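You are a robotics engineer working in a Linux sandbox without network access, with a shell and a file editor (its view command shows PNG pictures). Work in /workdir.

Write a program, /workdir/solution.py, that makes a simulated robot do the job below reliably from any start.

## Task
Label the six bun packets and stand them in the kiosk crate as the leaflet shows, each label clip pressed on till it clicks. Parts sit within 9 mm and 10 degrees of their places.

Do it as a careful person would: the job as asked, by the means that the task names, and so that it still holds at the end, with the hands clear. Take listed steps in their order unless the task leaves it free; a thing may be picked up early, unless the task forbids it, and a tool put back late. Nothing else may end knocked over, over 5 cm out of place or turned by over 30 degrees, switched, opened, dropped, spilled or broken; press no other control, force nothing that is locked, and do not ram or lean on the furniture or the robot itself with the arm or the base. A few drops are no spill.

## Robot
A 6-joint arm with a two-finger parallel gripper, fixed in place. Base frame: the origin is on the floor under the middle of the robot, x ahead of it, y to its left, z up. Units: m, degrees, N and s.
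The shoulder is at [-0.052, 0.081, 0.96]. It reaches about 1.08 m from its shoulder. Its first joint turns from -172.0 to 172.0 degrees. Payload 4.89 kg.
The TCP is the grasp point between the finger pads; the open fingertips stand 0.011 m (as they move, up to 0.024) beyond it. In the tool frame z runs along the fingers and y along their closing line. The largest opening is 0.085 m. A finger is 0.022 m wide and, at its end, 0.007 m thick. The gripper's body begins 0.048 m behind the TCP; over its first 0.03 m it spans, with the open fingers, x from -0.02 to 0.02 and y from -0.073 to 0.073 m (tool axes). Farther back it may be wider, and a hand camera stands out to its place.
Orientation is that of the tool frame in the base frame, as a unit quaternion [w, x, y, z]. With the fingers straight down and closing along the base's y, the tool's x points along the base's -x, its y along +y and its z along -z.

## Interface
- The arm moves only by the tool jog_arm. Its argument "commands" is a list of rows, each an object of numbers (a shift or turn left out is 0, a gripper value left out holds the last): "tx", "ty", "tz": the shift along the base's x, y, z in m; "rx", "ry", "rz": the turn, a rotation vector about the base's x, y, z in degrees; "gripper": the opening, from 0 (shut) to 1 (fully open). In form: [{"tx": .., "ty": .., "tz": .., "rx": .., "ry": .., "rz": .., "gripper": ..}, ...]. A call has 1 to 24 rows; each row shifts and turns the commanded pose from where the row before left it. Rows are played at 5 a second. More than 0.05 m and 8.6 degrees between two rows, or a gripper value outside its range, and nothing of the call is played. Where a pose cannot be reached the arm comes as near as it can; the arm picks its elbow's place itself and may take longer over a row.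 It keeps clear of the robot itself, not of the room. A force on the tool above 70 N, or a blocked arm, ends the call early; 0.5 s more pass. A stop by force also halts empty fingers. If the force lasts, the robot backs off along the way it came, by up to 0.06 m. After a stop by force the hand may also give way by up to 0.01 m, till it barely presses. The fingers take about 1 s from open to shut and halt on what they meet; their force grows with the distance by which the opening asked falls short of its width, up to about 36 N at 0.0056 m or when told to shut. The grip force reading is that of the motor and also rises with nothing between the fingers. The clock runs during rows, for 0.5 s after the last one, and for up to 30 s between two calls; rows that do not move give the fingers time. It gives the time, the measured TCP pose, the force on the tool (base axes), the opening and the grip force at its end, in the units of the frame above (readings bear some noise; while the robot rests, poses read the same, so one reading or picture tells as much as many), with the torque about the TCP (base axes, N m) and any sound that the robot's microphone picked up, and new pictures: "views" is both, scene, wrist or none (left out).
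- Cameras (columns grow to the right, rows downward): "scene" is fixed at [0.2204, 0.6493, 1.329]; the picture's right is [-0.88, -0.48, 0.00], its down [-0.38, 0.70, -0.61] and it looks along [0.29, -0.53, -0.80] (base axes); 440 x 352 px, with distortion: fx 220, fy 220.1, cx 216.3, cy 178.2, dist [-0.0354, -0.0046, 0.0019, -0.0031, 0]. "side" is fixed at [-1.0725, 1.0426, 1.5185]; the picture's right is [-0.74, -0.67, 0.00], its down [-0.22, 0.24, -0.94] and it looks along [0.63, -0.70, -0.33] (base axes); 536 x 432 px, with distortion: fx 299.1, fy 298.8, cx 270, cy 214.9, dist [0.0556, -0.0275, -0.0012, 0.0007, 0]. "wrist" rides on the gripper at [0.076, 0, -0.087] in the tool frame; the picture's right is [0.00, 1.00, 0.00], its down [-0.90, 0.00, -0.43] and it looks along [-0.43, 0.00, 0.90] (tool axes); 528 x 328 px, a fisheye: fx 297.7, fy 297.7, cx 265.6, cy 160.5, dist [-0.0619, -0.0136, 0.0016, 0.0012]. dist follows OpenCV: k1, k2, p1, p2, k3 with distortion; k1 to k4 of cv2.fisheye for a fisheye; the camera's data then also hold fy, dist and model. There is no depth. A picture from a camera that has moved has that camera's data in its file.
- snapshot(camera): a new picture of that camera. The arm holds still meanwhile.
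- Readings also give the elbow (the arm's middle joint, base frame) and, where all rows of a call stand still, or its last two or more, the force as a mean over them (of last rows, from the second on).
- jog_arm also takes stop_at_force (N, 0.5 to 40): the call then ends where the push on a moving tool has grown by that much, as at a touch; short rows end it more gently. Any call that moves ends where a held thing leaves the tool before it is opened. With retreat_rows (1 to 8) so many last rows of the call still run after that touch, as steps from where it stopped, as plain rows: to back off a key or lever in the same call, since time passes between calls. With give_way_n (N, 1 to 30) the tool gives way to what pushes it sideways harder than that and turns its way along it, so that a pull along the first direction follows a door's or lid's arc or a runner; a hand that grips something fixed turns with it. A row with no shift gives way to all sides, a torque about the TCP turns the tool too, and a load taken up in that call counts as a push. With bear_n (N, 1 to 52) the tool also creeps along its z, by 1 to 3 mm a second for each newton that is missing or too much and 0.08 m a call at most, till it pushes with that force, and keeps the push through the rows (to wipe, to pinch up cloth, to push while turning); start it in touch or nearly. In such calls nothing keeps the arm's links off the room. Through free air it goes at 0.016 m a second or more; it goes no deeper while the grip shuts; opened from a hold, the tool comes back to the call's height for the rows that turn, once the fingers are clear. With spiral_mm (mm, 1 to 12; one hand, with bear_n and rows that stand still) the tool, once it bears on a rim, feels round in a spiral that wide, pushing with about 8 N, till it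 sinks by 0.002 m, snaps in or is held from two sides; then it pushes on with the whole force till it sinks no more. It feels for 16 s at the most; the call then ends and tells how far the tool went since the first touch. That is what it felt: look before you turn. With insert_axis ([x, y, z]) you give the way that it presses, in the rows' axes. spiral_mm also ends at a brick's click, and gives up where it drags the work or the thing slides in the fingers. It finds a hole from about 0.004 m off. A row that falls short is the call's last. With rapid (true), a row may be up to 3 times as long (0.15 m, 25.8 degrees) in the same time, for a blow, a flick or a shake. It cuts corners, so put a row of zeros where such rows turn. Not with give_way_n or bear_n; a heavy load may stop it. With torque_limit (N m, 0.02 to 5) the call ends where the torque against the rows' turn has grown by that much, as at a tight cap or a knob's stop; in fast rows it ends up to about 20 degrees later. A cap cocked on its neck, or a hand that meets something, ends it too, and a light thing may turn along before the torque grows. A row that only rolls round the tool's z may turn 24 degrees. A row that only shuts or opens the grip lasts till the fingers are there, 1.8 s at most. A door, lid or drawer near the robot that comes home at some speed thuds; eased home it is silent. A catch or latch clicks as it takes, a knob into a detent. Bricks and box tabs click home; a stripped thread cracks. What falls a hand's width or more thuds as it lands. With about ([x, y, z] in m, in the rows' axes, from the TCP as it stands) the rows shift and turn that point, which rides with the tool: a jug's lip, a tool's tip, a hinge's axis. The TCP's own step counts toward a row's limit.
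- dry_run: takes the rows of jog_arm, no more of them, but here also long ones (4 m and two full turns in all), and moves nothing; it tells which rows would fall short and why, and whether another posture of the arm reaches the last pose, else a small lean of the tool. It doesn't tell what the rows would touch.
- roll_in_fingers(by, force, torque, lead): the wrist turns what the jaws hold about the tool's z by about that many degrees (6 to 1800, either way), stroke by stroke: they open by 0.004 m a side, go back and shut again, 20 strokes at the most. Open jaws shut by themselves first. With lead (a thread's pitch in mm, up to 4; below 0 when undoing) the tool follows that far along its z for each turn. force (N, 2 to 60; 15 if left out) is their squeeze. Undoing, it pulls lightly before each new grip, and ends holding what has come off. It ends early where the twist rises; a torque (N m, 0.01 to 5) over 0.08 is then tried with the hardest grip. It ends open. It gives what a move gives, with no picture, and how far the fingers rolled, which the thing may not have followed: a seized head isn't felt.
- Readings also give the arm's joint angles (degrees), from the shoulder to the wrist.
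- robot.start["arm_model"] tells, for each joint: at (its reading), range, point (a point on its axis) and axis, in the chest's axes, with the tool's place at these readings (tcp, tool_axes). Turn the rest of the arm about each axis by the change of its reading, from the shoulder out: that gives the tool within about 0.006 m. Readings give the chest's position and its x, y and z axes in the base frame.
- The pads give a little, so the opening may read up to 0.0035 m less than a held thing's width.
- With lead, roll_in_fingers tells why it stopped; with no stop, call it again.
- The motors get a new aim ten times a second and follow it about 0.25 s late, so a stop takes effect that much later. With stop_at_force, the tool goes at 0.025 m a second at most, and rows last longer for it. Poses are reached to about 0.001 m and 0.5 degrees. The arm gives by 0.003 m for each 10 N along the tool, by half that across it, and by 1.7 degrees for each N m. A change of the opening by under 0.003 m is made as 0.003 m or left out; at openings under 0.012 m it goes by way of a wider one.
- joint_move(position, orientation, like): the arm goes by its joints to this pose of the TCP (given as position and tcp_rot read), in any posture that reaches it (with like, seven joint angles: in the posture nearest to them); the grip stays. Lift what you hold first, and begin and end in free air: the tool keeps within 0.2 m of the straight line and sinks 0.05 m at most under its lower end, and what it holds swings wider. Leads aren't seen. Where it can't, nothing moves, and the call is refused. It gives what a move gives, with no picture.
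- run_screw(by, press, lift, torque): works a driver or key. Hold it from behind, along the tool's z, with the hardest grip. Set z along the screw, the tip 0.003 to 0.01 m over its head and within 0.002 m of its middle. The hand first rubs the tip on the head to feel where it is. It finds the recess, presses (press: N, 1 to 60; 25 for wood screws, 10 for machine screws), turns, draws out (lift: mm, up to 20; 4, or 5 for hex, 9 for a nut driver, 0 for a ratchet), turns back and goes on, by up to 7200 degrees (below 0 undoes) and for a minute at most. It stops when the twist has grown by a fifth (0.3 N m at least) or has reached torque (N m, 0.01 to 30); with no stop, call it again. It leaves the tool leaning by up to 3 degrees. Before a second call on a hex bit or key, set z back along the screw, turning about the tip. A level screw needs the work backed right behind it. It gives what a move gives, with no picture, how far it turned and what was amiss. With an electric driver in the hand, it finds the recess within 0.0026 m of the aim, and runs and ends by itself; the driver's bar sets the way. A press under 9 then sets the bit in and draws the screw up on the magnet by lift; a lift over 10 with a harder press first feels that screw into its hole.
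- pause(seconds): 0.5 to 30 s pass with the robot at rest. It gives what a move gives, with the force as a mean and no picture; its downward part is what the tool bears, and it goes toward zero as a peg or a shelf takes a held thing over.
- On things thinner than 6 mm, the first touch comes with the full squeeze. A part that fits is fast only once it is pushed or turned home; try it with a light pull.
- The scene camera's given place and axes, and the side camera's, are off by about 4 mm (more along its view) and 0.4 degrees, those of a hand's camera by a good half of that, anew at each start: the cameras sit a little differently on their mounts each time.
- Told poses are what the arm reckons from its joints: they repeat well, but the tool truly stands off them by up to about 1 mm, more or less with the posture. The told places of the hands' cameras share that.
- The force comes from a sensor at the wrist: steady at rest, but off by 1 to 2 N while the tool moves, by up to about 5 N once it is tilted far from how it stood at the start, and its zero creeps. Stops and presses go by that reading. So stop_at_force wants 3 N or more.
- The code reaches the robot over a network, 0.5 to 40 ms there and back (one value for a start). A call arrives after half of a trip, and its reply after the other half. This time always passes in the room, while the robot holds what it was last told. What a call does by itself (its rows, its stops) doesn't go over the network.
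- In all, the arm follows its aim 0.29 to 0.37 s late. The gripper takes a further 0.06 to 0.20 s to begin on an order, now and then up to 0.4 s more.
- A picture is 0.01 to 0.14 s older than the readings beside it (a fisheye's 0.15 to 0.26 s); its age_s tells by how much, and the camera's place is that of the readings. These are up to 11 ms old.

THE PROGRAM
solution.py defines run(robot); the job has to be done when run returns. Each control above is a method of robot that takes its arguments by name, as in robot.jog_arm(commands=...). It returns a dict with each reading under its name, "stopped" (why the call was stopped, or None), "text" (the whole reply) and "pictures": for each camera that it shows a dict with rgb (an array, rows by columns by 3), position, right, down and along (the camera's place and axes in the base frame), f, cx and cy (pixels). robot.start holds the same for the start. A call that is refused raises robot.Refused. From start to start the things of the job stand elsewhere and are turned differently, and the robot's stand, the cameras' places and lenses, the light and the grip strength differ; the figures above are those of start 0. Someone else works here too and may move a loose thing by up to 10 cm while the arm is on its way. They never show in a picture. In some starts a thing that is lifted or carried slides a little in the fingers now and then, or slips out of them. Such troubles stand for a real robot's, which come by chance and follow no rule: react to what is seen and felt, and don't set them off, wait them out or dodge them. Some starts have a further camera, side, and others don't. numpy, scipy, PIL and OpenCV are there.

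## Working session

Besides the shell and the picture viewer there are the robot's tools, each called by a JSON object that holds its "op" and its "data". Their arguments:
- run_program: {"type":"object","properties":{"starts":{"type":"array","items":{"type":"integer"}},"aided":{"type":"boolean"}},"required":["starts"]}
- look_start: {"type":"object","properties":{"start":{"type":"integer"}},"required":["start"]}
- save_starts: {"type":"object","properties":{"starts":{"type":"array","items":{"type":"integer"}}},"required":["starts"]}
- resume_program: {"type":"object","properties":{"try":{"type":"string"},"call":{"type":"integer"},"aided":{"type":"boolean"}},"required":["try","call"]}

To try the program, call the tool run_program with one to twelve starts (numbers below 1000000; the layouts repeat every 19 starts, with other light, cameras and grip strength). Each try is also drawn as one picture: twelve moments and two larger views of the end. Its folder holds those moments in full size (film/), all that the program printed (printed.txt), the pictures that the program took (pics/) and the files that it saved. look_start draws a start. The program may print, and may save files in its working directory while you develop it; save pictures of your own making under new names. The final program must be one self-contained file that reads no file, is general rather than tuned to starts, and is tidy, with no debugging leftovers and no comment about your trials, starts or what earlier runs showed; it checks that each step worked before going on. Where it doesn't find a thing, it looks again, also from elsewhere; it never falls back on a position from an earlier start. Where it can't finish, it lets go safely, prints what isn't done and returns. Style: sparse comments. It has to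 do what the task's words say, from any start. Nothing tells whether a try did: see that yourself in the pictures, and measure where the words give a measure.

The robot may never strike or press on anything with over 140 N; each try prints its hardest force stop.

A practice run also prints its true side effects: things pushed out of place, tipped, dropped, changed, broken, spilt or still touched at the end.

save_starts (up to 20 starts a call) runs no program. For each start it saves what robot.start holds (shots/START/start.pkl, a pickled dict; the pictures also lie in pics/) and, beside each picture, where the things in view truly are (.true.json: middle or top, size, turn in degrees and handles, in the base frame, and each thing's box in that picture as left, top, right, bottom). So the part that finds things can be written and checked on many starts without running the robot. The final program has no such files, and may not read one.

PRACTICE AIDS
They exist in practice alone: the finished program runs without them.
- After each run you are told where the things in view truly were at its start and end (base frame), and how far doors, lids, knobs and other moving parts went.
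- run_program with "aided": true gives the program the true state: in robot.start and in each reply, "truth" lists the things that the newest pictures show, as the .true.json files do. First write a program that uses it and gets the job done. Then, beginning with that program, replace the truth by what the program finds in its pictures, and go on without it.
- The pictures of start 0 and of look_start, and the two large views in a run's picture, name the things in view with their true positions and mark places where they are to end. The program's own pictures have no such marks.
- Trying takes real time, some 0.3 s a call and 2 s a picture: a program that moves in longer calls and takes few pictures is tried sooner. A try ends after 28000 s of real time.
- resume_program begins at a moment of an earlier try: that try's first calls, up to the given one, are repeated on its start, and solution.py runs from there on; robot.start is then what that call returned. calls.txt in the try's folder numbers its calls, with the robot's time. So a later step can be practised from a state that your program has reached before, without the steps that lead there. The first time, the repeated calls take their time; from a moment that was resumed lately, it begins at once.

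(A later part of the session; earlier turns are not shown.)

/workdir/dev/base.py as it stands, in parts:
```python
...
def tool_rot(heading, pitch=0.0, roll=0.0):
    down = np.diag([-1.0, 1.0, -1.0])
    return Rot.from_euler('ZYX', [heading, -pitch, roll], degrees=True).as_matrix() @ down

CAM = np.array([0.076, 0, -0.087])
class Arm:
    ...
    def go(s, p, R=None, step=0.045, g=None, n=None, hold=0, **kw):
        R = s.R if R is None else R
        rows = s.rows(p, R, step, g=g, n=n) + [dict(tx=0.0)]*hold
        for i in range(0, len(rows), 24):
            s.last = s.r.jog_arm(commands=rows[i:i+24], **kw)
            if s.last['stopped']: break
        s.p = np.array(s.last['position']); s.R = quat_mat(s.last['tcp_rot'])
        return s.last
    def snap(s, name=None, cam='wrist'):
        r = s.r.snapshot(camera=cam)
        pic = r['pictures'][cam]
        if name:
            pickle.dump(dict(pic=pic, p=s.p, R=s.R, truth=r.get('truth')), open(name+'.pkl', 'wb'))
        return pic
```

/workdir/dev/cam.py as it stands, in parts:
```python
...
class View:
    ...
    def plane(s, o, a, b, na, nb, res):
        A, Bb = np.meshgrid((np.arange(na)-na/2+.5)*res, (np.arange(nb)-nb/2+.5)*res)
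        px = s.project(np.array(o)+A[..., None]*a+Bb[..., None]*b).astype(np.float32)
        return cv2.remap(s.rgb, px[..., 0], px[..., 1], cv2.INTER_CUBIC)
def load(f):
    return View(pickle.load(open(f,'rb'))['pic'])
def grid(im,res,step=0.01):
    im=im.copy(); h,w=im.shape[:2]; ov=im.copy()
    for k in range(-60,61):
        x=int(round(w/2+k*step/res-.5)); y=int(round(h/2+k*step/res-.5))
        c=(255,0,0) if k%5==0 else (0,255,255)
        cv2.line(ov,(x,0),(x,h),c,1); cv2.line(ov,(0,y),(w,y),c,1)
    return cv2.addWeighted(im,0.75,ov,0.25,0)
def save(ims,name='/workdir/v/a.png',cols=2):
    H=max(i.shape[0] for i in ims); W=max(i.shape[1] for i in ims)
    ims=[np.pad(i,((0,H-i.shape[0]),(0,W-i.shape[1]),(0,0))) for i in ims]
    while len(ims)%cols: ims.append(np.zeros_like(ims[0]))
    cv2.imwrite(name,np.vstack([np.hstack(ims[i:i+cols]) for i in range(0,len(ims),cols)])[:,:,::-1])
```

View /workdir/v/a.png

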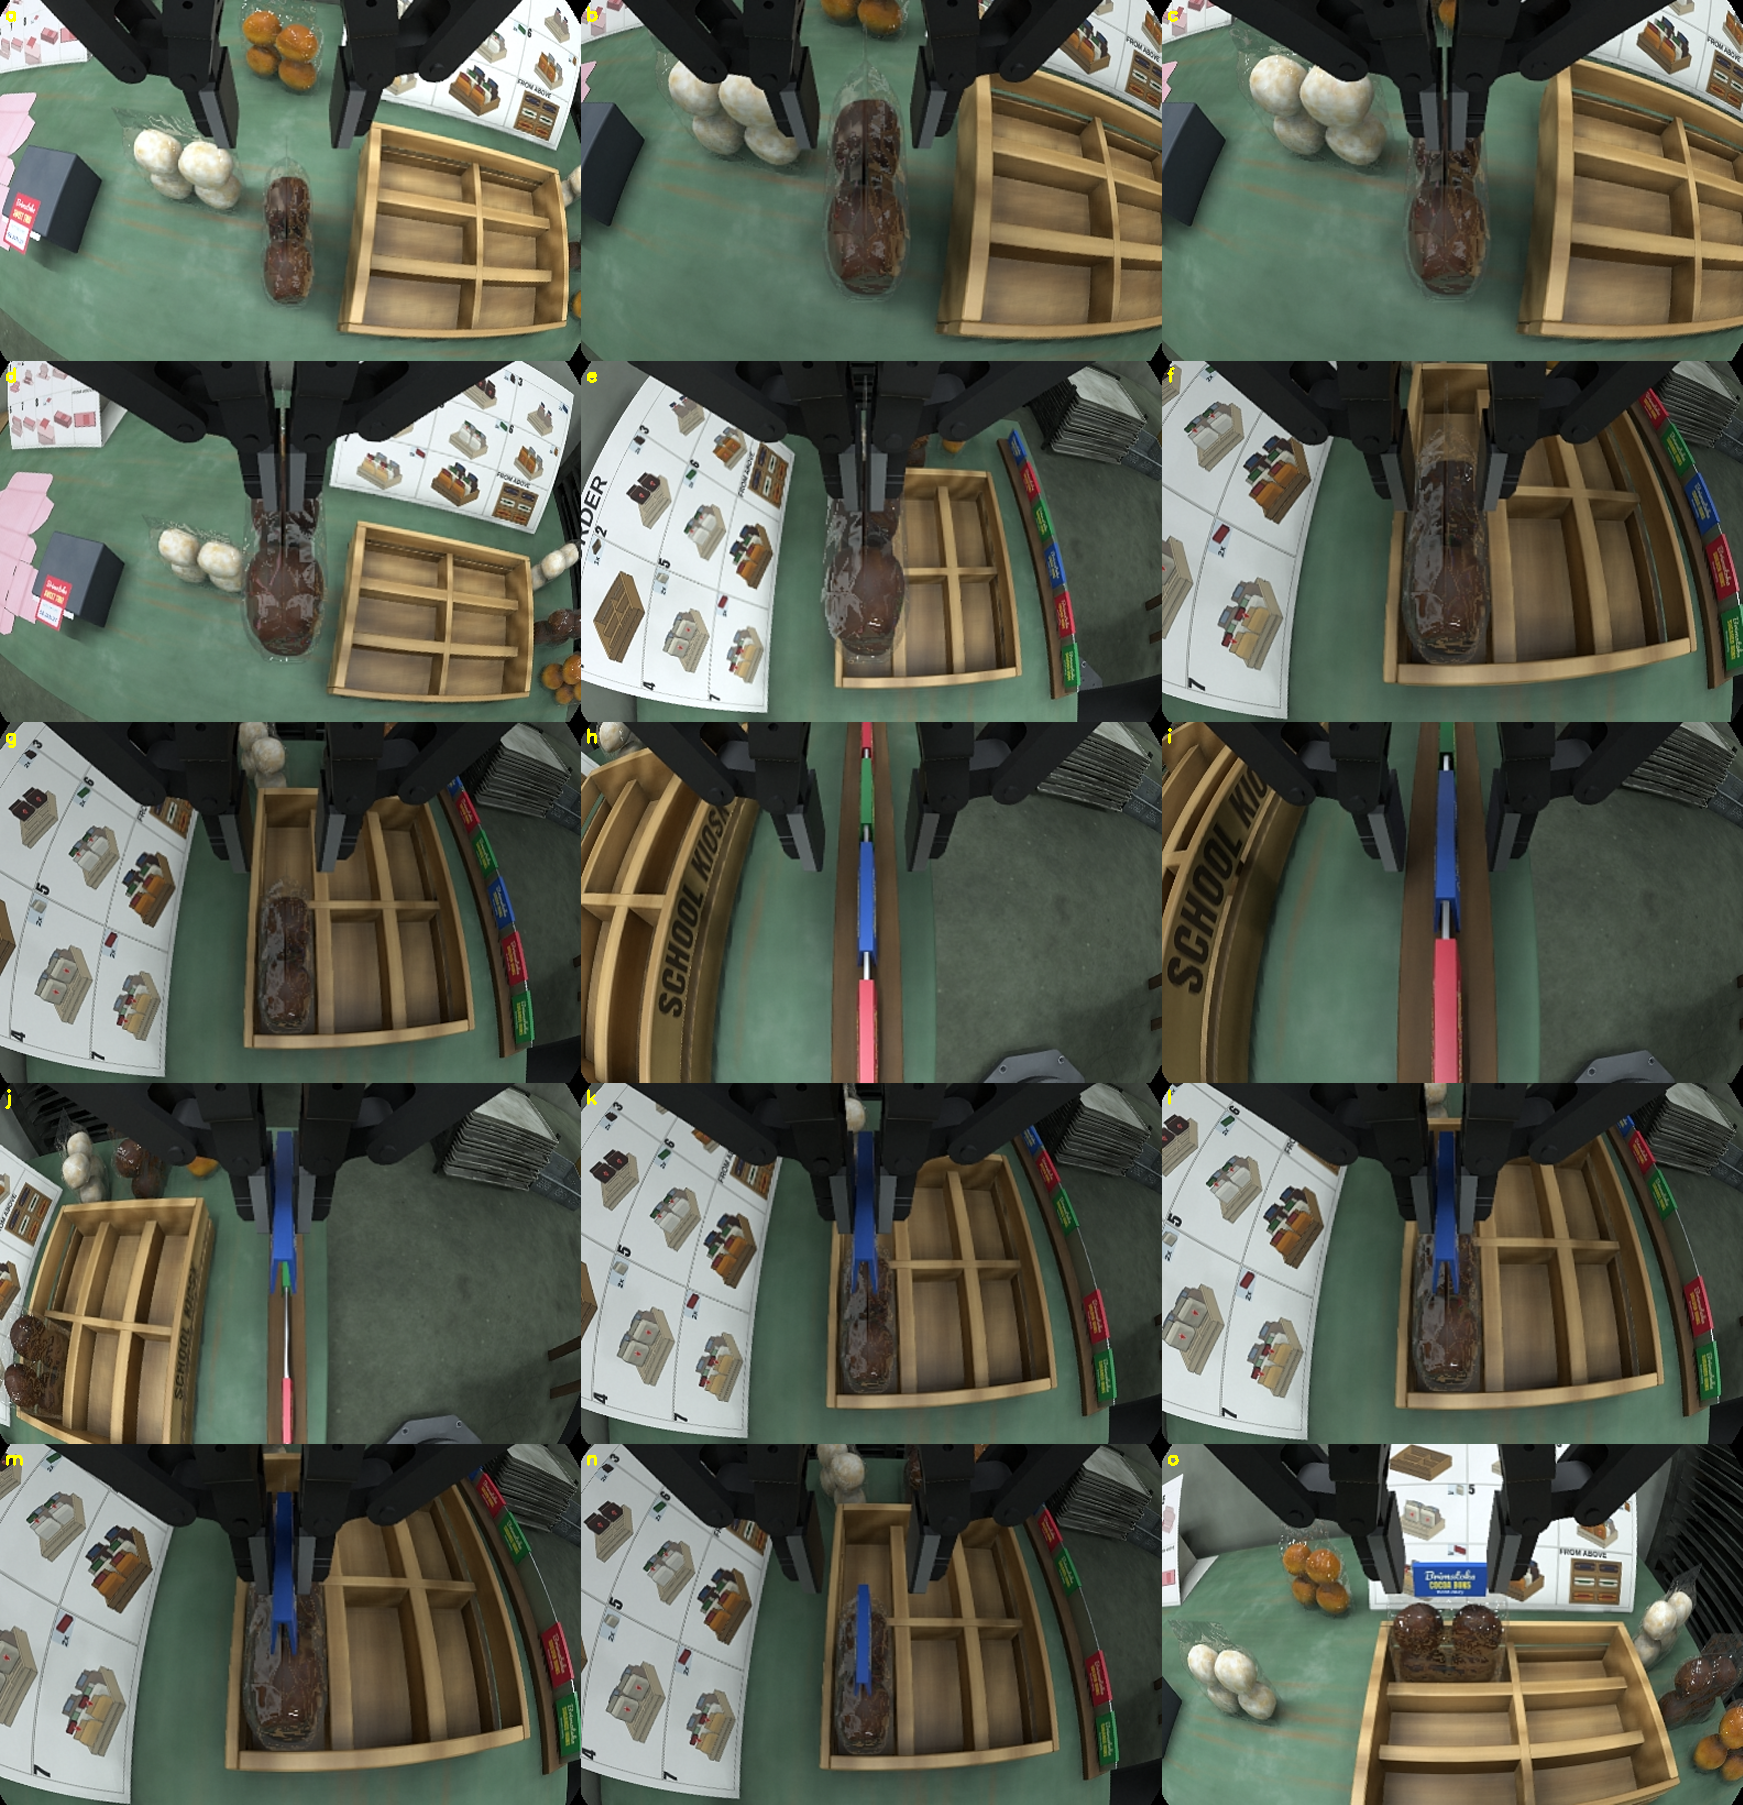

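```bash
cd /workdir; sed -n 30,52p runs/005_start14/calls.txt | tr '\n' ';'; cat dev/base.py > solution.py; cat >> solution.py <<'EOF'

def run(robot):
    a = Arm(robot)
    std = ('time','position','tcp_rot','wrist_force','mean force','torque','grip_w','grasp_f','joint','elbow','chest')
    def log(n):
        r=a.last; print(n, r['position'], r.get('mean force'), r['grip_width'], [l for l in r['text'].split('\n') if not l.startswith(std)])
    for k in range(24):
        a.last = robot.jog_arm(commands=[dict(tz=-0.002),dict(tz=0),dict(tz=0)]); log('press')
        if a.last['wrist_force'][2] > 50: break
    print(a.last.keys())
    a.last = robot.jog_arm(commands=[dict(tz=0.017),dict(tz=0),dict(tz=0)]); log('up')
    for k in range(6):
        a.last = robot.jog_arm(commands=[dict(tz=0.004),dict(tz=0),dict(tz=0)]); log('up')
    a.snap('a')
    print([t for t in a.r.snapshot(camera='wrist')['truth'] if 'coco' in t['name'] or 'blue' in t['name']])
EOF
```

```text
30 35.0 s snapshot;31 37.5 s jog_arm;32 37.5 s snapshot;33 39.0 s jog_arm;34 39.0 s snapshot;35 40.2 s jog_arm;36 41.5 s jog_arm;37 42.8 s jog_arm;38 44.0 s jog_arm;39 45.3 s jog_arm;40 46.6 s jog_arm;41 47.9 s jog_arm;42 49.1 s jog_arm;43 50.4 s jog_arm;44 51.7 s jog_arm;45 53.0 s jog_arm;46 54.2 s jog_arm;47 55.5 s jog_arm;48 56.8 s jog_arm;49 58.0 s jog_arm;50 59.3 s jog_arm;51 60.6 s jog_arm;52 61.9 s jog_arm;
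```

{"op": "resume_program", "data": {"try": "runs/005_start14", "call": 48, "aided": true}}

```text
start 14: the program ran to its end; ended at 96 s after 33 calls; force stops 0; side effects: kiosk cocoa is still touched; clip cocoa is still touched; picture: runs/006_start14/film.png
truly, at the start (base frame, m): golden bun packet middle [0.691, 0.596, 0.819], turned 111.0 degrees; golden bun packet middle [0.856, -0.004, 0.819], turned -81.0 degrees; sugared bun packet middle [0.962, 0.175, 0.819], turned -18.0 degrees; sugared bun packet middle [0.511, 0.498, 0.819], turned -48.0 degrees; cocoa bun packet middle [0.555, 0.377, 0.819], turned -124.0 degrees; cocoa bun packet middle [0.892, 0.09, 0.819], turned -47.0 degrees; red label clip middle [0.7, 0.003, 0.777], turned -43.0 degrees; red label clip middle [0.532, 0.157, 0.777], turned -43.0 degrees; green label clip middle [0.476, 0.208, 0.777], turned -43.0 degrees; green label clip middle [0.644, 0.054, 0.777], turned -43.0 degrees; blue label clip middle [0.588, 0.106, 0.777], turned -43.0 degrees; blue label clip middle [0.756, -0.049, 0.777], turned -43.0 degrees; red sticker middle [0.281, 0.564, 0.815], turned -45.0 degrees; label feeder middle [0.315, 0.598, 0.777], turned -45.0 degrees; gift box right inner wall middle [0.187, 0.655, 0.741], turned to 0.0 degrees (shut 90.0, open 0.0); wooden kiosk crate middle [0.728, 0.255, 0.776], turned -45.0 degrees
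truly, at the end (base frame, m): golden bun packet middle [0.691, 0.596, 0.819], turned 111.0 degrees; golden bun packet middle [0.856, -0.004, 0.819], turned -81.0 degrees; sugared bun packet middle [0.962, 0.175, 0.819], turned -18.0 degrees; sugared bun packet middle [0.511, 0.498, 0.819], turned -48.0 degrees; cocoa bun packet middle [0.731, 0.355, 0.85], turned 135.0 degrees; cocoa bun packet middle [0.892, 0.09, 0.819], turned -47.0 degrees; red label clip middle [0.7, 0.003, 0.777], turned -43.0 degrees; red label clip middle [0.532, 0.157, 0.777], turned -43.0 degrees; green label clip middle [0.476, 0.208, 0.777], turned -43.0 degrees; green label clip middle [0.644, 0.054, 0.777], turned -43.0 degrees; blue label clip middle [0.731, 0.354, 0.916], turned -45.0 degrees; blue label clip middle [0.756, -0.049, 0.777], turned -43.0 degrees; wooden kiosk crate middle [0.728, 0.255, 0.776], turned -45.0 degrees; leaflet middle [0.956, 0.45, 0.873], turned -45.0 degrees; label rail middle [0.616, 0.08, 0.765], turned -43.0 degrees
truly, parts that move: gift box right inner wall turns from 90 (shut) to 0 (open) degrees: 0 at the start, 0 to 0 on the way, 0 at the end
84 []
press [0.7307, 0.3543, 0.9144] [-0.55, 0.34, 6.33] 0.0084 []
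press [0.7311, 0.3544, 0.9143] [-0.95, 0.1, 9.85] 0.0084 []
press [0.7312, 0.3543, 0.914] [-0.4, 0.84, 11.65] 0.0084 []
press [0.7313, 0.3543, 0.9134] [-0.74, -0.61, 13.92] 0.0084 []
press [0.7313, 0.3542, 0.9134] [-1.16, 0.17, 17.76] 0.0084 []
press [0.7312, 0.3542, 0.9134] [0.34, -0.96, 21.17] 0.0084 []
press [0.7314, 0.3542, 0.9133] [-1.52, 0.24, 25.12] 0.0084 []
press [0.7315, 0.3544, 0.9133] [-0.68, -1.11, 28.66] 0.0084 []
press [0.7317, 0.3546, 0.9132] [-1.0, -1.15, 32.17] 0.0084 []
press [0.7319, 0.3549, 0.9113] [-1.46, -1.2, 33.03] 0.0088 []
press [0.732, 0.3547, 0.9089] [-1.52, -0.78, 32.64] 0.0091 []
press [0.7323, 0.355, 0.9071] [-1.83, -0.23, 33.25] 0.0091 []
press [0.7319, 0.3549, 0.9051] [-1.04, -0.2, 33.0] 0.0095 []
press [0.7321, 0.3547, 0.9024] [-1.21, -0.51, 32.84] 0.0101 []
press [0.7321, 0.3547, 0.9005] [-0.83, -0.57, 32.79] 0.0105 []
press [0.7319, 0.3545, 0.8965] [-0.34, 0.17, 29.51] 0.0105 []
press [0.7318, 0.3545, 0.8953] [-0.42, 0.18, 30.37] 0.0105 []
press [0.7317, 0.3549, 0.8893] [-0.95, 0.0, 26.35] 0.0101 ['heard: snap']
press [0.7317, 0.3549, 0.8878] [-1.24, -0.52, 22.58] 0.0101 []
press [0.7318, 0.3549, 0.8865] [-1.18, -0.24, 24.2] 0.0101 []
dict_keys(['stopped', 'text', 'time', 'position', 'tcp_rot', 'wrist_force', 'mean force', 'torque', 'grip_width', 'grasp_force', 'joint angles', 'elbow', "joints allow a turn about the tool's z of", 'chest position', 'chest axes', 'truth', 'pictures'])
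up [0.7305, 0.3549, 0.8913] [0.23, 0.52, 1.36] 0.0101 []
up [0.7308, 0.3542, 0.8943] [0.11, 0.25, -1.18] 0.0101 []
up [0.7309, 0.3543, 0.8987] [-0.03, 0.5, -0.74] 0.0101 []
up [0.7307, 0.3541, 0.9032] [0.07, 0.62, -0.82] 0.0101 []
up [0.7309, 0.3542, 0.907] [-0.36, 0.1, -1.53] 0.0101 []
up [0.731, 0.3543, 0.9108] [-0.13, 0.28, -1.05] 0.0101 []
up [0.7309, 0.3543, 0.9149] [-0.17, 0.4, -1.09] 0.0101 []
[{'name': 'cocoa bun packet', 'centre': [0.731, 0.355, 0.85], 'size': [0.114, 0.042, 0.158], 'yaw': 135.0, 'tilt': 1, 'foot_top_z': [0.77, 0.929]}, {'name': 'cocoa bun packet', 'centre': [0.892, 0.09, 0.819], 'size': [0.114, 0.042, 0.158], 'yaw': -47.0, 'tilt': 0, 'foot_top_z': [0.74, 0.898]}, {'name': 'blue label clip', 'centre': [0.731, 0.354, 0.916], 'size': [0.062, 0.01, 0.03], 'yaw': -45.0, 'tilt': 1, 'foot_top_z': [0.9, 0.931]}, {'name': 'blue label clip', 'centre': [0.756, -0.049, 0.777], 'size': [0.062, 0.01, 0.03], 'yaw': -43.0, 'tilt': 0, 'foot_top_z': [0.762, 0.792]}]
```

```bash
cd /workdir; head -8 runs/006_start14/printed.txt; python3 -c "
import cv2,pickle,numpy as np
ims=[pickle.load(open(f,'rb'))['pic']['rgb'][::-1,::-1,::-1][0:260,180:350] for f in ['runs/005_start14/j.pkl','runs/005_start14/l.pkl','runs/005_start14/m.pkl','runs/006_start14/a.pkl']]
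cv2.imwrite('v/a.png',cv2.resize(np.hstack(ims),None,fx=2.6,fy=2.6,interpolation=cv2.INTER_CUBIC))"
```

```text
press [0.7306, 0.3548, 0.92] [-0.09, -0.08, 0.25] 0.0084 []
press [0.7305, 0.3548, 0.9179] [-0.4, 0.78, 0.49] 0.0084 []
press [0.7307, 0.3547, 0.9159] [-0.28, 0.15, 0.41] 0.0084 []
press [0.7306, 0.3543, 0.9146] [-0.21, 0.41, 2.4] 0.0084 []
press [0.7307, 0.3543, 0.9144] [-0.55, 0.34, 6.33] 0.0084 []
press [0.7311, 0.3544, 0.9143] [-0.95, 0.1, 9.85] 0.0084 []
press [0.7312, 0.3543, 0.914] [-0.4, 0.84, 11.65] 0.0084 []
press [0.7313, 0.3543, 0.9134] [-0.74, -0.61, 13.92] 0.0084 []
```

View /workdir/v/a.png

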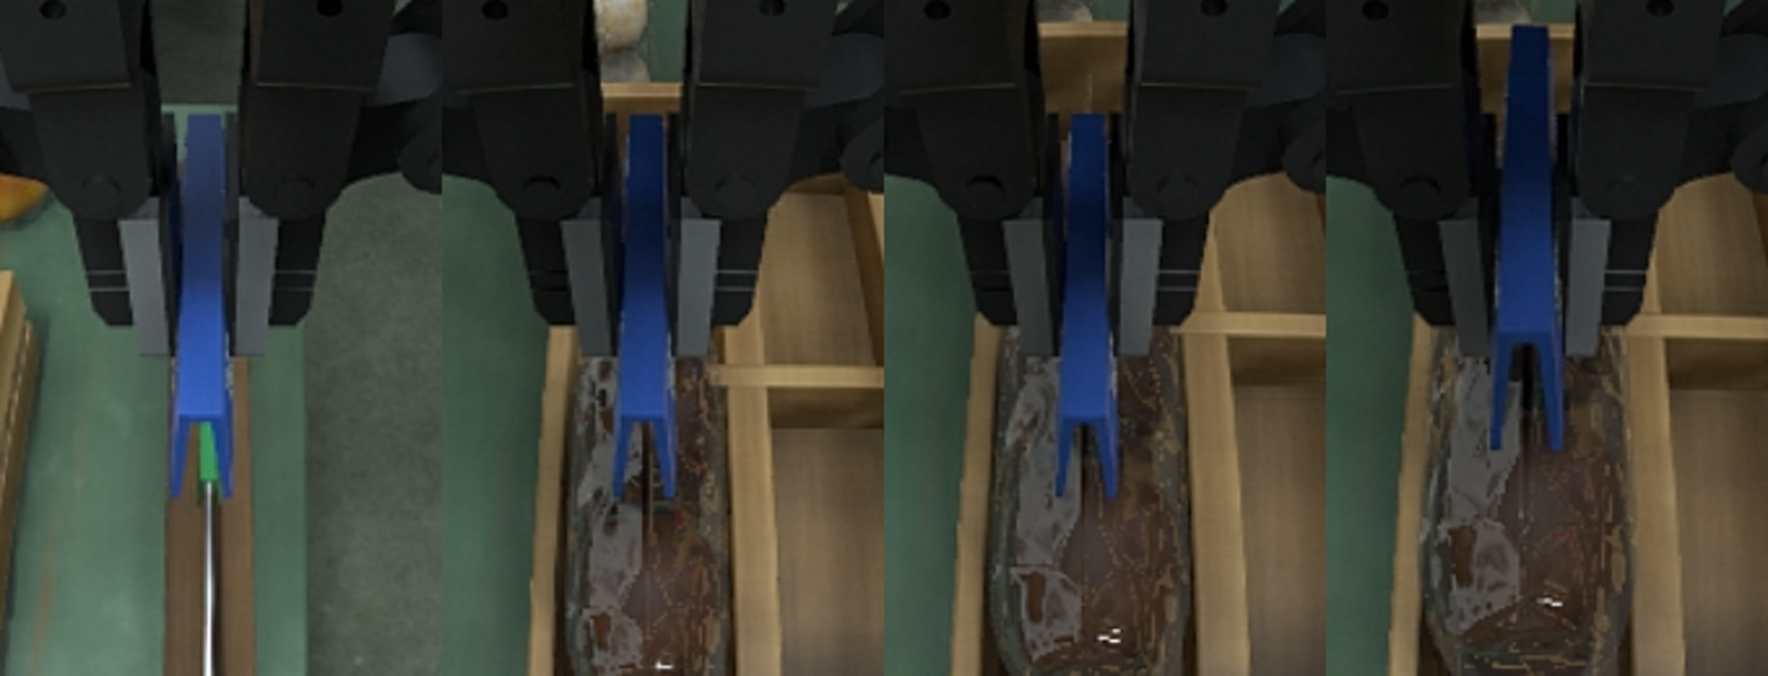

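```bash
cd /workdir; cat dev/base.py > solution.py; cat >> solution.py <<'EOF'

def run(robot):
    a = Arm(robot)
    std = ('time','position','tcp_rot','wrist_force','mean force','torque','grip_w','grasp_f','joint','elbow','chest')
    def log(n):
        r=a.last; print(n, r['position'], r.get('mean force'), r['grip_width'], [l for l in r['text'].split('\n') if not l.startswith(std)])
    def tr(): print([(t['centre'],t['tilt'],t['foot_top_z']) for t in a.r.snapshot(camera='wrist')['truth'] if ('coco' in t['name'] or 'blue' in t['name']) and t['centre'][2]>0.822])
    log('s')
    a.last = robot.jog_arm(commands=[dict(gripper=0.3)]); log('open'); tr()
    a.last = robot.jog_arm(commands=[dict(tz=0.03),dict(tz=0)]); log('up')
    a.last = robot.jog_arm(commands=[dict(gripper=0.0)]); log('shut')
    a.last = robot.jog_arm(commands=[dict(tz=-0.008),dict(tz=0)]); log('up')
    for k in range(26):
        a.last = robot.jog_arm(commands=[dict(tz=-0.002),dict(tz=0),dict(tz=0)]); log('press')
        if a.last['wrist_force'][2] > 55: break
    a.last = robot.jog_arm(commands=[dict(tz=0.04),dict(tz=0),dict(tz=0)]); log('up'); tr()
EOF
```

```text
(no output)
```

{"op": "resume_program", "data": {"try": "runs/005_start14", "call": 52, "aided": true}}

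```text
start 14: the program ran to its end; ended at 91 s after 25 calls; force stops 0; side effects: none; picture: runs/007_start14/film.png
truly, at the start (base frame, m): golden bun packet middle [0.691, 0.596, 0.819], turned 111.0 degrees; golden bun packet middle [0.856, -0.004, 0.819], turned -81.0 degrees; sugared bun packet middle [0.962, 0.175, 0.819], turned -18.0 degrees; sugared bun packet middle [0.511, 0.498, 0.819], turned -48.0 degrees; cocoa bun packet middle [0.555, 0.377, 0.819], turned -124.0 degrees; cocoa bun packet middle [0.892, 0.09, 0.819], turned -47.0 degrees; red label clip middle [0.7, 0.003, 0.777], turned -43.0 degrees; red label clip middle [0.532, 0.157, 0.777], turned -43.0 degrees; green label clip middle [0.476, 0.208, 0.777], turned -43.0 degrees; green label clip middle [0.644, 0.054, 0.777], turned -43.0 degrees; blue label clip middle [0.588, 0.106, 0.777], turned -43.0 degrees; blue label clip middle [0.756, -0.049, 0.777], turned -43.0 degrees; red sticker middle [0.281, 0.564, 0.815], turned -45.0 degrees; label feeder middle [0.315, 0.598, 0.777], turned -45.0 degrees; gift box right inner wall middle [0.187, 0.655, 0.741], turned to 0.0 degrees (shut 90.0, open 0.0); wooden kiosk crate middle [0.728, 0.255, 0.776], turned -45.0 degrees
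truly, at the end (base frame, m): golden bun packet middle [0.691, 0.596, 0.819], turned 111.0 degrees; golden bun packet middle [0.856, -0.004, 0.819], turned -81.0 degrees; sugared bun packet middle [0.962, 0.175, 0.819], turned -18.0 degrees; sugared bun packet middle [0.511, 0.498, 0.819], turned -48.0 degrees; cocoa bun packet middle [0.729, 0.354, 0.827], turned 135.0 degrees; cocoa bun packet middle [0.892, 0.09, 0.819], turned -47.0 degrees; red label clip middle [0.7, 0.003, 0.777], turned -43.0 degrees; red label clip middle [0.532, 0.157, 0.777], turned -43.0 degrees; green label clip middle [0.476, 0.208, 0.777], turned -43.0 degrees; green label clip middle [0.644, 0.054, 0.777], turned -43.0 degrees; blue label clip middle [0.729, 0.354, 0.893], turned -45.0 degrees; blue label clip middle [0.756, -0.049, 0.777], turned -43.0 degrees; wooden kiosk crate middle [0.728, 0.255, 0.776], turned -45.0 degrees; leaflet middle [0.956, 0.45, 0.873], turned -45.0 degrees; label rail middle [0.616, 0.08, 0.765], turned -43.0 degrees
truly, parts that move: gift box right inner wall turns from 90 (shut) to 0 (open) degrees: 0 at the start, 0 to 0 on the way, 0 at the end
s [0.7307, 0.3546, 0.9147] [-0.33, 0.42, 2.57] 0.0084 []
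open [0.7306, 0.3547, 0.9139] [-0.05, -0.16, 1.16] 0.0255 []
[([0.729, 0.356, 0.827], 0, [0.748, 0.906]), ([0.731, 0.354, 0.894], 0, [0.879, 0.909])]
up [0.7305, 0.3546, 0.9441] None 0.0255 []
shut [0.7305, 0.3546, 0.9441] [-0.03, 0.01, 0.24] 0.0 []
up [0.7307, 0.3545, 0.9358] None 0.0 []
press [0.7306, 0.3548, 0.9336] [0.27, 0.26, 0.37] 0.0 []
press [0.7307, 0.3548, 0.9332] [-0.2, 0.53, 3.25] 0.0 []
press [0.731, 0.3549, 0.9331] [-0.39, 0.49, 5.69] 0.0 []
press [0.7312, 0.3544, 0.933] [-0.42, 0.76, 9.25] 0.0 []
press [0.7316, 0.3546, 0.9315] [-0.8, 0.35, 10.72] 0.0 []
press [0.7313, 0.3546, 0.9314] [0.33, -0.29, 14.25] 0.0 []
press [0.7315, 0.3545, 0.9313] [-1.06, 0.89, 16.48] 0.0 []
press [0.7314, 0.3546, 0.9313] [-0.15, -0.27, 20.15] 0.0 []
press [0.7317, 0.3546, 0.9312] [-2.03, 0.75, 23.86] 0.0 []
press [0.7317, 0.3548, 0.9312] [-1.19, -0.54, 27.63] 0.0 []
press [0.7319, 0.3549, 0.9311] [-1.51, -0.83, 31.28] 0.0 []
press [0.7321, 0.355, 0.9311] [-1.99, -1.02, 34.9] 0.0 []
press [0.7318, 0.3548, 0.931] [-1.15, -0.05, 38.79] 0.0 []
press [0.732, 0.355, 0.9313] [-2.44, -0.93, 42.45] 0.0 []
press [0.732, 0.3549, 0.9313] [-2.1, -0.3, 46.24] 0.0 []
press [0.7321, 0.3549, 0.9312] [-2.34, -0.15, 49.88] 0.0 []
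press [0.7323, 0.3549, 0.9312] [-2.86, -0.3, 53.45] 0.0 []
press [0.7325, 0.355, 0.9312] [-3.49, -0.49, 57.19] 0.0 []
up [0.7305, 0.3543, 0.9402] [-0.13, 0.68, 0.73] 0.0 ['heard: snap']
[([0.729, 0.354, 0.827], 0, [0.748, 0.906]), ([0.729, 0.354, 0.893], 0, [0.878, 0.908])]
```

```bash
cd /workdir; cat $(ls -d runs/* | tail -1)/printed.txt
```

```text
s [0.7307, 0.3546, 0.9147] [-0.33, 0.42, 2.57] 0.0084 []
open [0.7306, 0.3547, 0.9139] [-0.05, -0.16, 1.16] 0.0255 []
[([0.729, 0.356, 0.827], 0, [0.748, 0.906]), ([0.731, 0.354, 0.894], 0, [0.879, 0.909])]
up [0.7305, 0.3546, 0.9441] None 0.0255 []
shut [0.7305, 0.3546, 0.9441] [-0.03, 0.01, 0.24] 0.0 []
up [0.7307, 0.3545, 0.9358] None 0.0 []
press [0.7306, 0.3548, 0.9336] [0.27, 0.26, 0.37] 0.0 []
press [0.7307, 0.3548, 0.9332] [-0.2, 0.53, 3.25] 0.0 []
press [0.731, 0.3549, 0.9331] [-0.39, 0.49, 5.69] 0.0 []
press [0.7312, 0.3544, 0.933] [-0.42, 0.76, 9.25] 0.0 []
press [0.7316, 0.3546, 0.9315] [-0.8, 0.35, 10.72] 0.0 []
press [0.7313, 0.3546, 0.9314] [0.33, -0.29, 14.25] 0.0 []
press [0.7315, 0.3545, 0.9313] [-1.06, 0.89, 16.48] 0.0 []
press [0.7314, 0.3546, 0.9313] [-0.15, -0.27, 20.15] 0.0 []
press [0.7317, 0.3546, 0.9312] [-2.03, 0.75, 23.86] 0.0 []
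press [0.7317, 0.3548, 0.9312] [-1.19, -0.54, 27.63] 0.0 []
press [0.7319, 0.3549, 0.9311] [-1.51, -0.83, 31.28] 0.0 []
press [0.7321, 0.355, 0.9311] [-1.99, -1.02, 34.9] 0.0 []
press [0.7318, 0.3548, 0.931] [-1.15, -0.05, 38.79] 0.0 []
press [0.732, 0.355, 0.9313] [-2.44, -0.93, 42.45] 0.0 []
press [0.732, 0.3549, 0.9313] [-2.1, -0.3, 46.24] 0.0 []
press [0.7321, 0.3549, 0.9312] [-2.34, -0.15, 49.88] 0.0 []
press [0.7323, 0.3549, 0.9312] [-2.86, -0.3, 53.45] 0.0 []
press [0.7325, 0.355, 0.9312] [-3.49, -0.49, 57.19] 0.0 []
up [0.7305, 0.3543, 0.9402] [-0.13, 0.68, 0.73] 0.0 ['heard: snap']
[([0.729, 0.354, 0.827], 0, [0.748, 0.906]), ([0.729, 0.354, 0.893], 0, [0.878, 0.908])]
```

```bash
cd /workdir; cat dev/base.py > solution.py; cat >> solution.py <<'EOF'

def run(robot):
    a = Arm(robot)
    std = ('time','position','tcp_rot','wrist_force','mean force','torque','grip_w','grasp_f','joint','elbow','chest')
    def log(n):
        r=a.last; print(n, r['position'], r.get('mean force'), r['grip_width'], [l for l in r['text'].split('\n') if not l.startswith(std)])
    def tr(): print([(t['centre'],t['tilt'],t['foot_top_z']) for t in a.r.snapshot(camera='wrist')['truth'] if ('coco' in t['name'] or 'blue' in t['name']) and t['centre'][2]>0.822])
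    log('s'); tr()
    a.last = robot.jog_arm(commands=[dict(tx=-0.0018,ty=0.0018),dict(tz=0)]); log('shift'); tr()
    for k in range(12):
        a.last = robot.jog_arm(commands=[dict(tz=-0.002),dict(tz=0),dict(tz=0)]); log('press')
        if a.last['wrist_force'][2] > 26: break
    tr()
    a.last = robot.jog_arm(commands=[dict(tz=0.012),dict(tz=0),dict(tz=0)]); log('up'); tr()
    a.last = robot.jog_arm(commands=[dict(gripper=0.3)]); log('open'); tr()
EOF
```

```text
(no output)
```

{"op": "resume_program", "data": {"try": "runs/005_start14", "call": 48, "aided": true}}

```text
start 14: the program ran to its end; ended at 76 s after 20 calls; force stops 0; side effects: none; picture: runs/008_start14/film.png
truly, at the start (base frame, m): golden bun packet middle [0.691, 0.596, 0.819], turned 111.0 degrees; golden bun packet middle [0.856, -0.004, 0.819], turned -81.0 degrees; sugared bun packet middle [0.962, 0.175, 0.819], turned -18.0 degrees; sugared bun packet middle [0.511, 0.498, 0.819], turned -48.0 degrees; cocoa bun packet middle [0.555, 0.377, 0.819], turned -124.0 degrees; cocoa bun packet middle [0.892, 0.09, 0.819], turned -47.0 degrees; red label clip middle [0.7, 0.003, 0.777], turned -43.0 degrees; red label clip middle [0.532, 0.157, 0.777], turned -43.0 degrees; green label clip middle [0.476, 0.208, 0.777], turned -43.0 degrees; green label clip middle [0.644, 0.054, 0.777], turned -43.0 degrees; blue label clip middle [0.588, 0.106, 0.777], turned -43.0 degrees; blue label clip middle [0.756, -0.049, 0.777], turned -43.0 degrees; red sticker middle [0.281, 0.564, 0.815], turned -45.0 degrees; label feeder middle [0.315, 0.598, 0.777], turned -45.0 degrees; gift box right inner wall middle [0.187, 0.655, 0.741], turned to 0.0 degrees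 (shut 90.0, open 0.0); wooden kiosk crate middle [0.728, 0.255, 0.776], turned -45.0 degrees
truly, at the end (base frame, m): golden bun packet middle [0.691, 0.596, 0.819], turned 111.0 degrees; golden bun packet middle [0.856, -0.004, 0.819], turned -81.0 degrees; sugared bun packet middle [0.962, 0.175, 0.819], turned -18.0 degrees; sugared bun packet middle [0.511, 0.498, 0.819], turned -48.0 degrees; cocoa bun packet middle [0.73, 0.356, 0.827], turned 135.0 degrees; cocoa bun packet middle [0.892, 0.09, 0.819], turned -47.0 degrees; red label clip middle [0.7, 0.003, 0.777], turned -43.0 degrees; red label clip middle [0.532, 0.157, 0.777], turned -43.0 degrees; green label clip middle [0.476, 0.208, 0.777], turned -43.0 degrees; green label clip middle [0.644, 0.054, 0.777], turned -43.0 degrees; blue label clip middle [0.73, 0.356, 0.893], turned -45.0 degrees; blue label clip middle [0.756, -0.049, 0.777], turned -43.0 degrees; wooden kiosk crate middle [0.728, 0.255, 0.776], turned -45.0 degrees; leaflet middle [0.956, 0.45, 0.873], turned -45.0 degrees; label rail middle [0.616, 0.08, 0.765], turned -43.0 degrees
truly, parts that move: gift box right inner wall turns from 90 (shut) to 0 (open) degrees: 0 at the start, 0 to 0 on the way, 0 at the end
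s [0.7307, 0.3547, 0.9218] [-0.02, 0.24, 0.4] 0.0084 []
[([0.729, 0.356, 0.827], 0, [0.748, 0.906]), ([0.731, 0.354, 0.901], 0, [0.886, 0.917])]
shift [0.7294, 0.3561, 0.9219] None 0.0084 []
[([0.729, 0.356, 0.827], 0, [0.748, 0.906]), ([0.729, 0.356, 0.901], 0, [0.886, 0.917])]
press [0.7292, 0.356, 0.92] [-0.19, 0.15, 0.29] 0.0084 []
press [0.7292, 0.3562, 0.9178] [0.06, 0.66, 0.08] 0.0084 []
press [0.7291, 0.356, 0.9159] [-0.23, 0.53, 0.38] 0.0084 []
press [0.7292, 0.356, 0.9148] [-0.71, 0.43, 2.3] 0.0084 []
press [0.7293, 0.3561, 0.9146] [-1.04, 0.31, 6.34] 0.0084 []
press [0.7295, 0.3561, 0.9146] [-1.34, 0.23, 8.47] 0.0084 []
press [0.7292, 0.3563, 0.9136] [-1.2, -0.66, 11.8] 0.0084 ['heard: snap']
press [0.7291, 0.3562, 0.9136] [-0.18, 1.29, 14.08] 0.0084 []
press [0.7293, 0.3563, 0.9136] [-2.64, -0.66, 18.18] 0.0084 []
press [0.7292, 0.3562, 0.9135] [-1.64, 0.72, 21.6] 0.0084 []
press [0.7292, 0.3562, 0.9135] [-2.06, 0.66, 25.26] 0.0084 []
press [0.7292, 0.3562, 0.9135] [-2.68, 0.45, 28.97] 0.0084 []
[([0.73, 0.356, 0.827], 0, [0.748, 0.906]), ([0.73, 0.356, 0.893], 0, [0.878, 0.908])]
up [0.7292, 0.3562, 0.9135] [0.83, 1.67, 9.26] 0.0084 []
[([0.73, 0.356, 0.827], 0, [0.748, 0.906]), ([0.73, 0.356, 0.893], 0, [0.878, 0.908])]
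open [0.7292, 0.3562, 0.9136] [0.42, 0.31, 0.85] 0.0255 []
[([0.73, 0.356, 0.827], 0, [0.748, 0.906]), ([0.73, 0.356, 0.893], 0, [0.878, 0.908])]
```

```bash
cd /workdir
cat > dev/t3.py <<'EOF'
from cam import *
z=np.array([0,0,1.])
def fr(c,y):
    y=np.radians(y); return np.array([*c,0]),np.array([np.cos(y),np.sin(y),0]),np.array([-np.sin(y),np.cos(y),0])
ims=[]
C,u,v=fr((0.385,0.645),0)
V=load('/workdir/runs/003_start5/a.pkl'); ims.append(grid(V.plane(C+0.74*z,u,-v,800,500,0.002),0.002,0.02))
C,u,v=fr((0.728,0.255),-45)
V=load('/workdir/runs/004_start14/h.pkl'); ims.append(grid(V.plane(C+0.74*z,u,-v,800,500,0.002),0.002,0.02))
for i,c in ((1,(0.799,0.255)),(14,(0.728,0.255))):
    C,u,v=fr(c,-45)
    V=View(pickle.load(open(f'/workdir/shots/{i}/start.pkl','rb'))['pictures']['scene'])
    if i==1: im=V.plane(C+0.74*z,u,-v,800,500,0.002)
    else: im=V.plane(C+0.0*z,u,-v,800,500,0.002)
    ims.append(grid((255*(im/255)**0.6).astype(np.uint8),0.002,0.02))
save(ims)
EOF
cd dev; python3 t3.py
```

```text
(no output)
```

View /workdir/v/a.png

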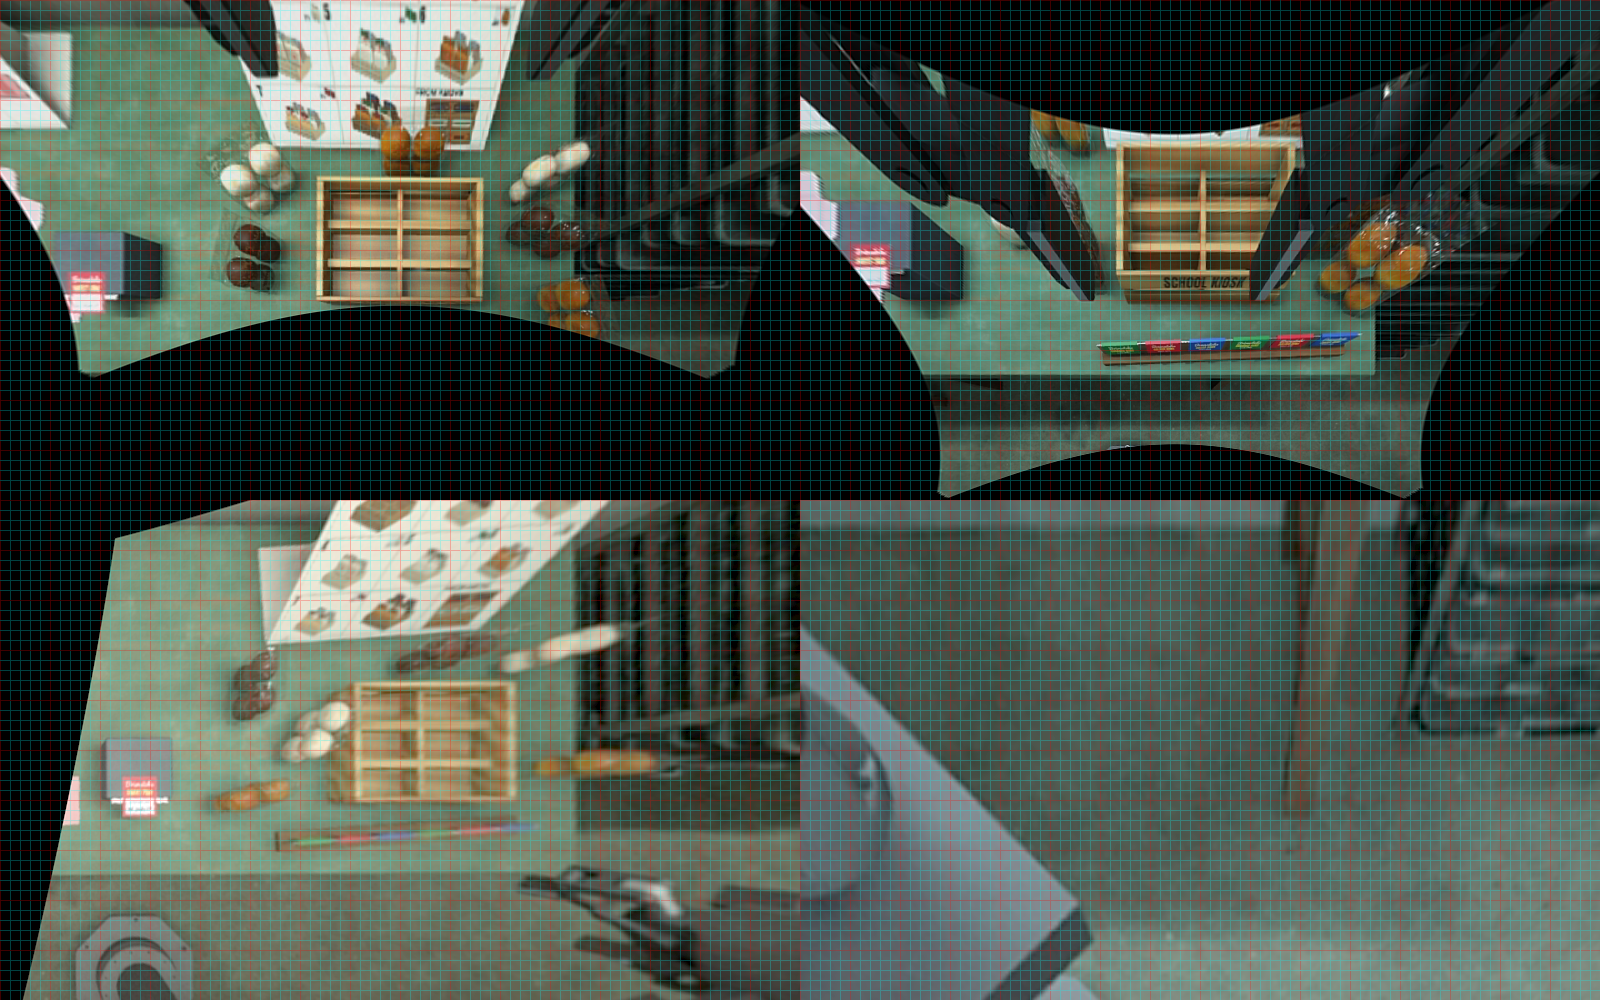

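```bash
cd /workdir
cat dev/base.py > solution.py; cat >> solution.py <<'EOF'

def run(robot):
    a = Arm(robot)
    T = {}
    def note(tr):
        for t in tr or []: T[(t['name'], tuple(t['centre']))] = t
    note(robot.start['truth'])
    def view(camp, heading, pitch, name, g=None):
        R = tool_rot(heading, pitch)
        r = a.go(np.array(camp) - R @ CAM, R, hold=2, g=g)
        a.snap(name); note(pickle.load(open(name+'.pkl','rb'))['truth'])
    d = lambda az: np.array([np.cos(np.radians(az)), np.sin(np.radians(az)), 0]); z = np.array([0,0,1.])
    view(0.42*d(15)+1.22*z, 15, 22, 'f0')
    view(0.42*d(55)+1.22*z, 55, 22, 'f1')
    cl = [t for t in T.values() if 'clip' in t['name']]
    cr = [t for t in T.values() if 'crate' in t['name']]
    yaw = round(cl[0]['yaw']/45)*45; u, v = d(yaw), d(yaw+90)
    C = np.array(cr[0]['centre']) if cr else np.mean([t['centre'] for t in cl], 0) + 0.035*u + 0.185*v
    C[2] = 0; h = yaw+90
    P = lambda x, y, hh: C + x*u + y*v + hh*z
    view(P(0,-0.2,1.15), h, 8, 'c0')
    view(P(-0.15,-0.08,1.12), h-70, 5, 'c1')
    view(P(0.08,-0.14,1.12), h+40, 5, 'c2')
    view(P(-0.28,-0.2,1.15), h, 15, 's0')
    view(P(0.12,-0.2,1.15), h-15, 20, 's1')
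    view(P(-0.05,-0.3,1.05), h, 0, 'r0')
    ps = sorted([t for t in T.values() if 'bun packet' in t['name']], key=lambda t: np.arctan2(t['centre'][1], t['centre'][0]))
    for i, t in enumerate(ps):
        c = np.array(t['centre']); c[2] = 0
        az = np.degrees(np.arctan2(c[1], c[0]-0.06)); D = np.hypot(c[1], c[0]-0.06)
        if D < 0.88:
            hh = az + (t['yaw']-az+90) % 180-90
            view(c-0.076*d(hh)+1.08*z, hh, 0, f'p{i}', g=0.5)
        else:
            view(c-0.22*d(az)+1.07*z, az, 25, f'p{i}', g=1.0)
    pickle.dump(list(T.values()), open('truth.pkl','wb'))
EOF
```

```text
(no output)
```

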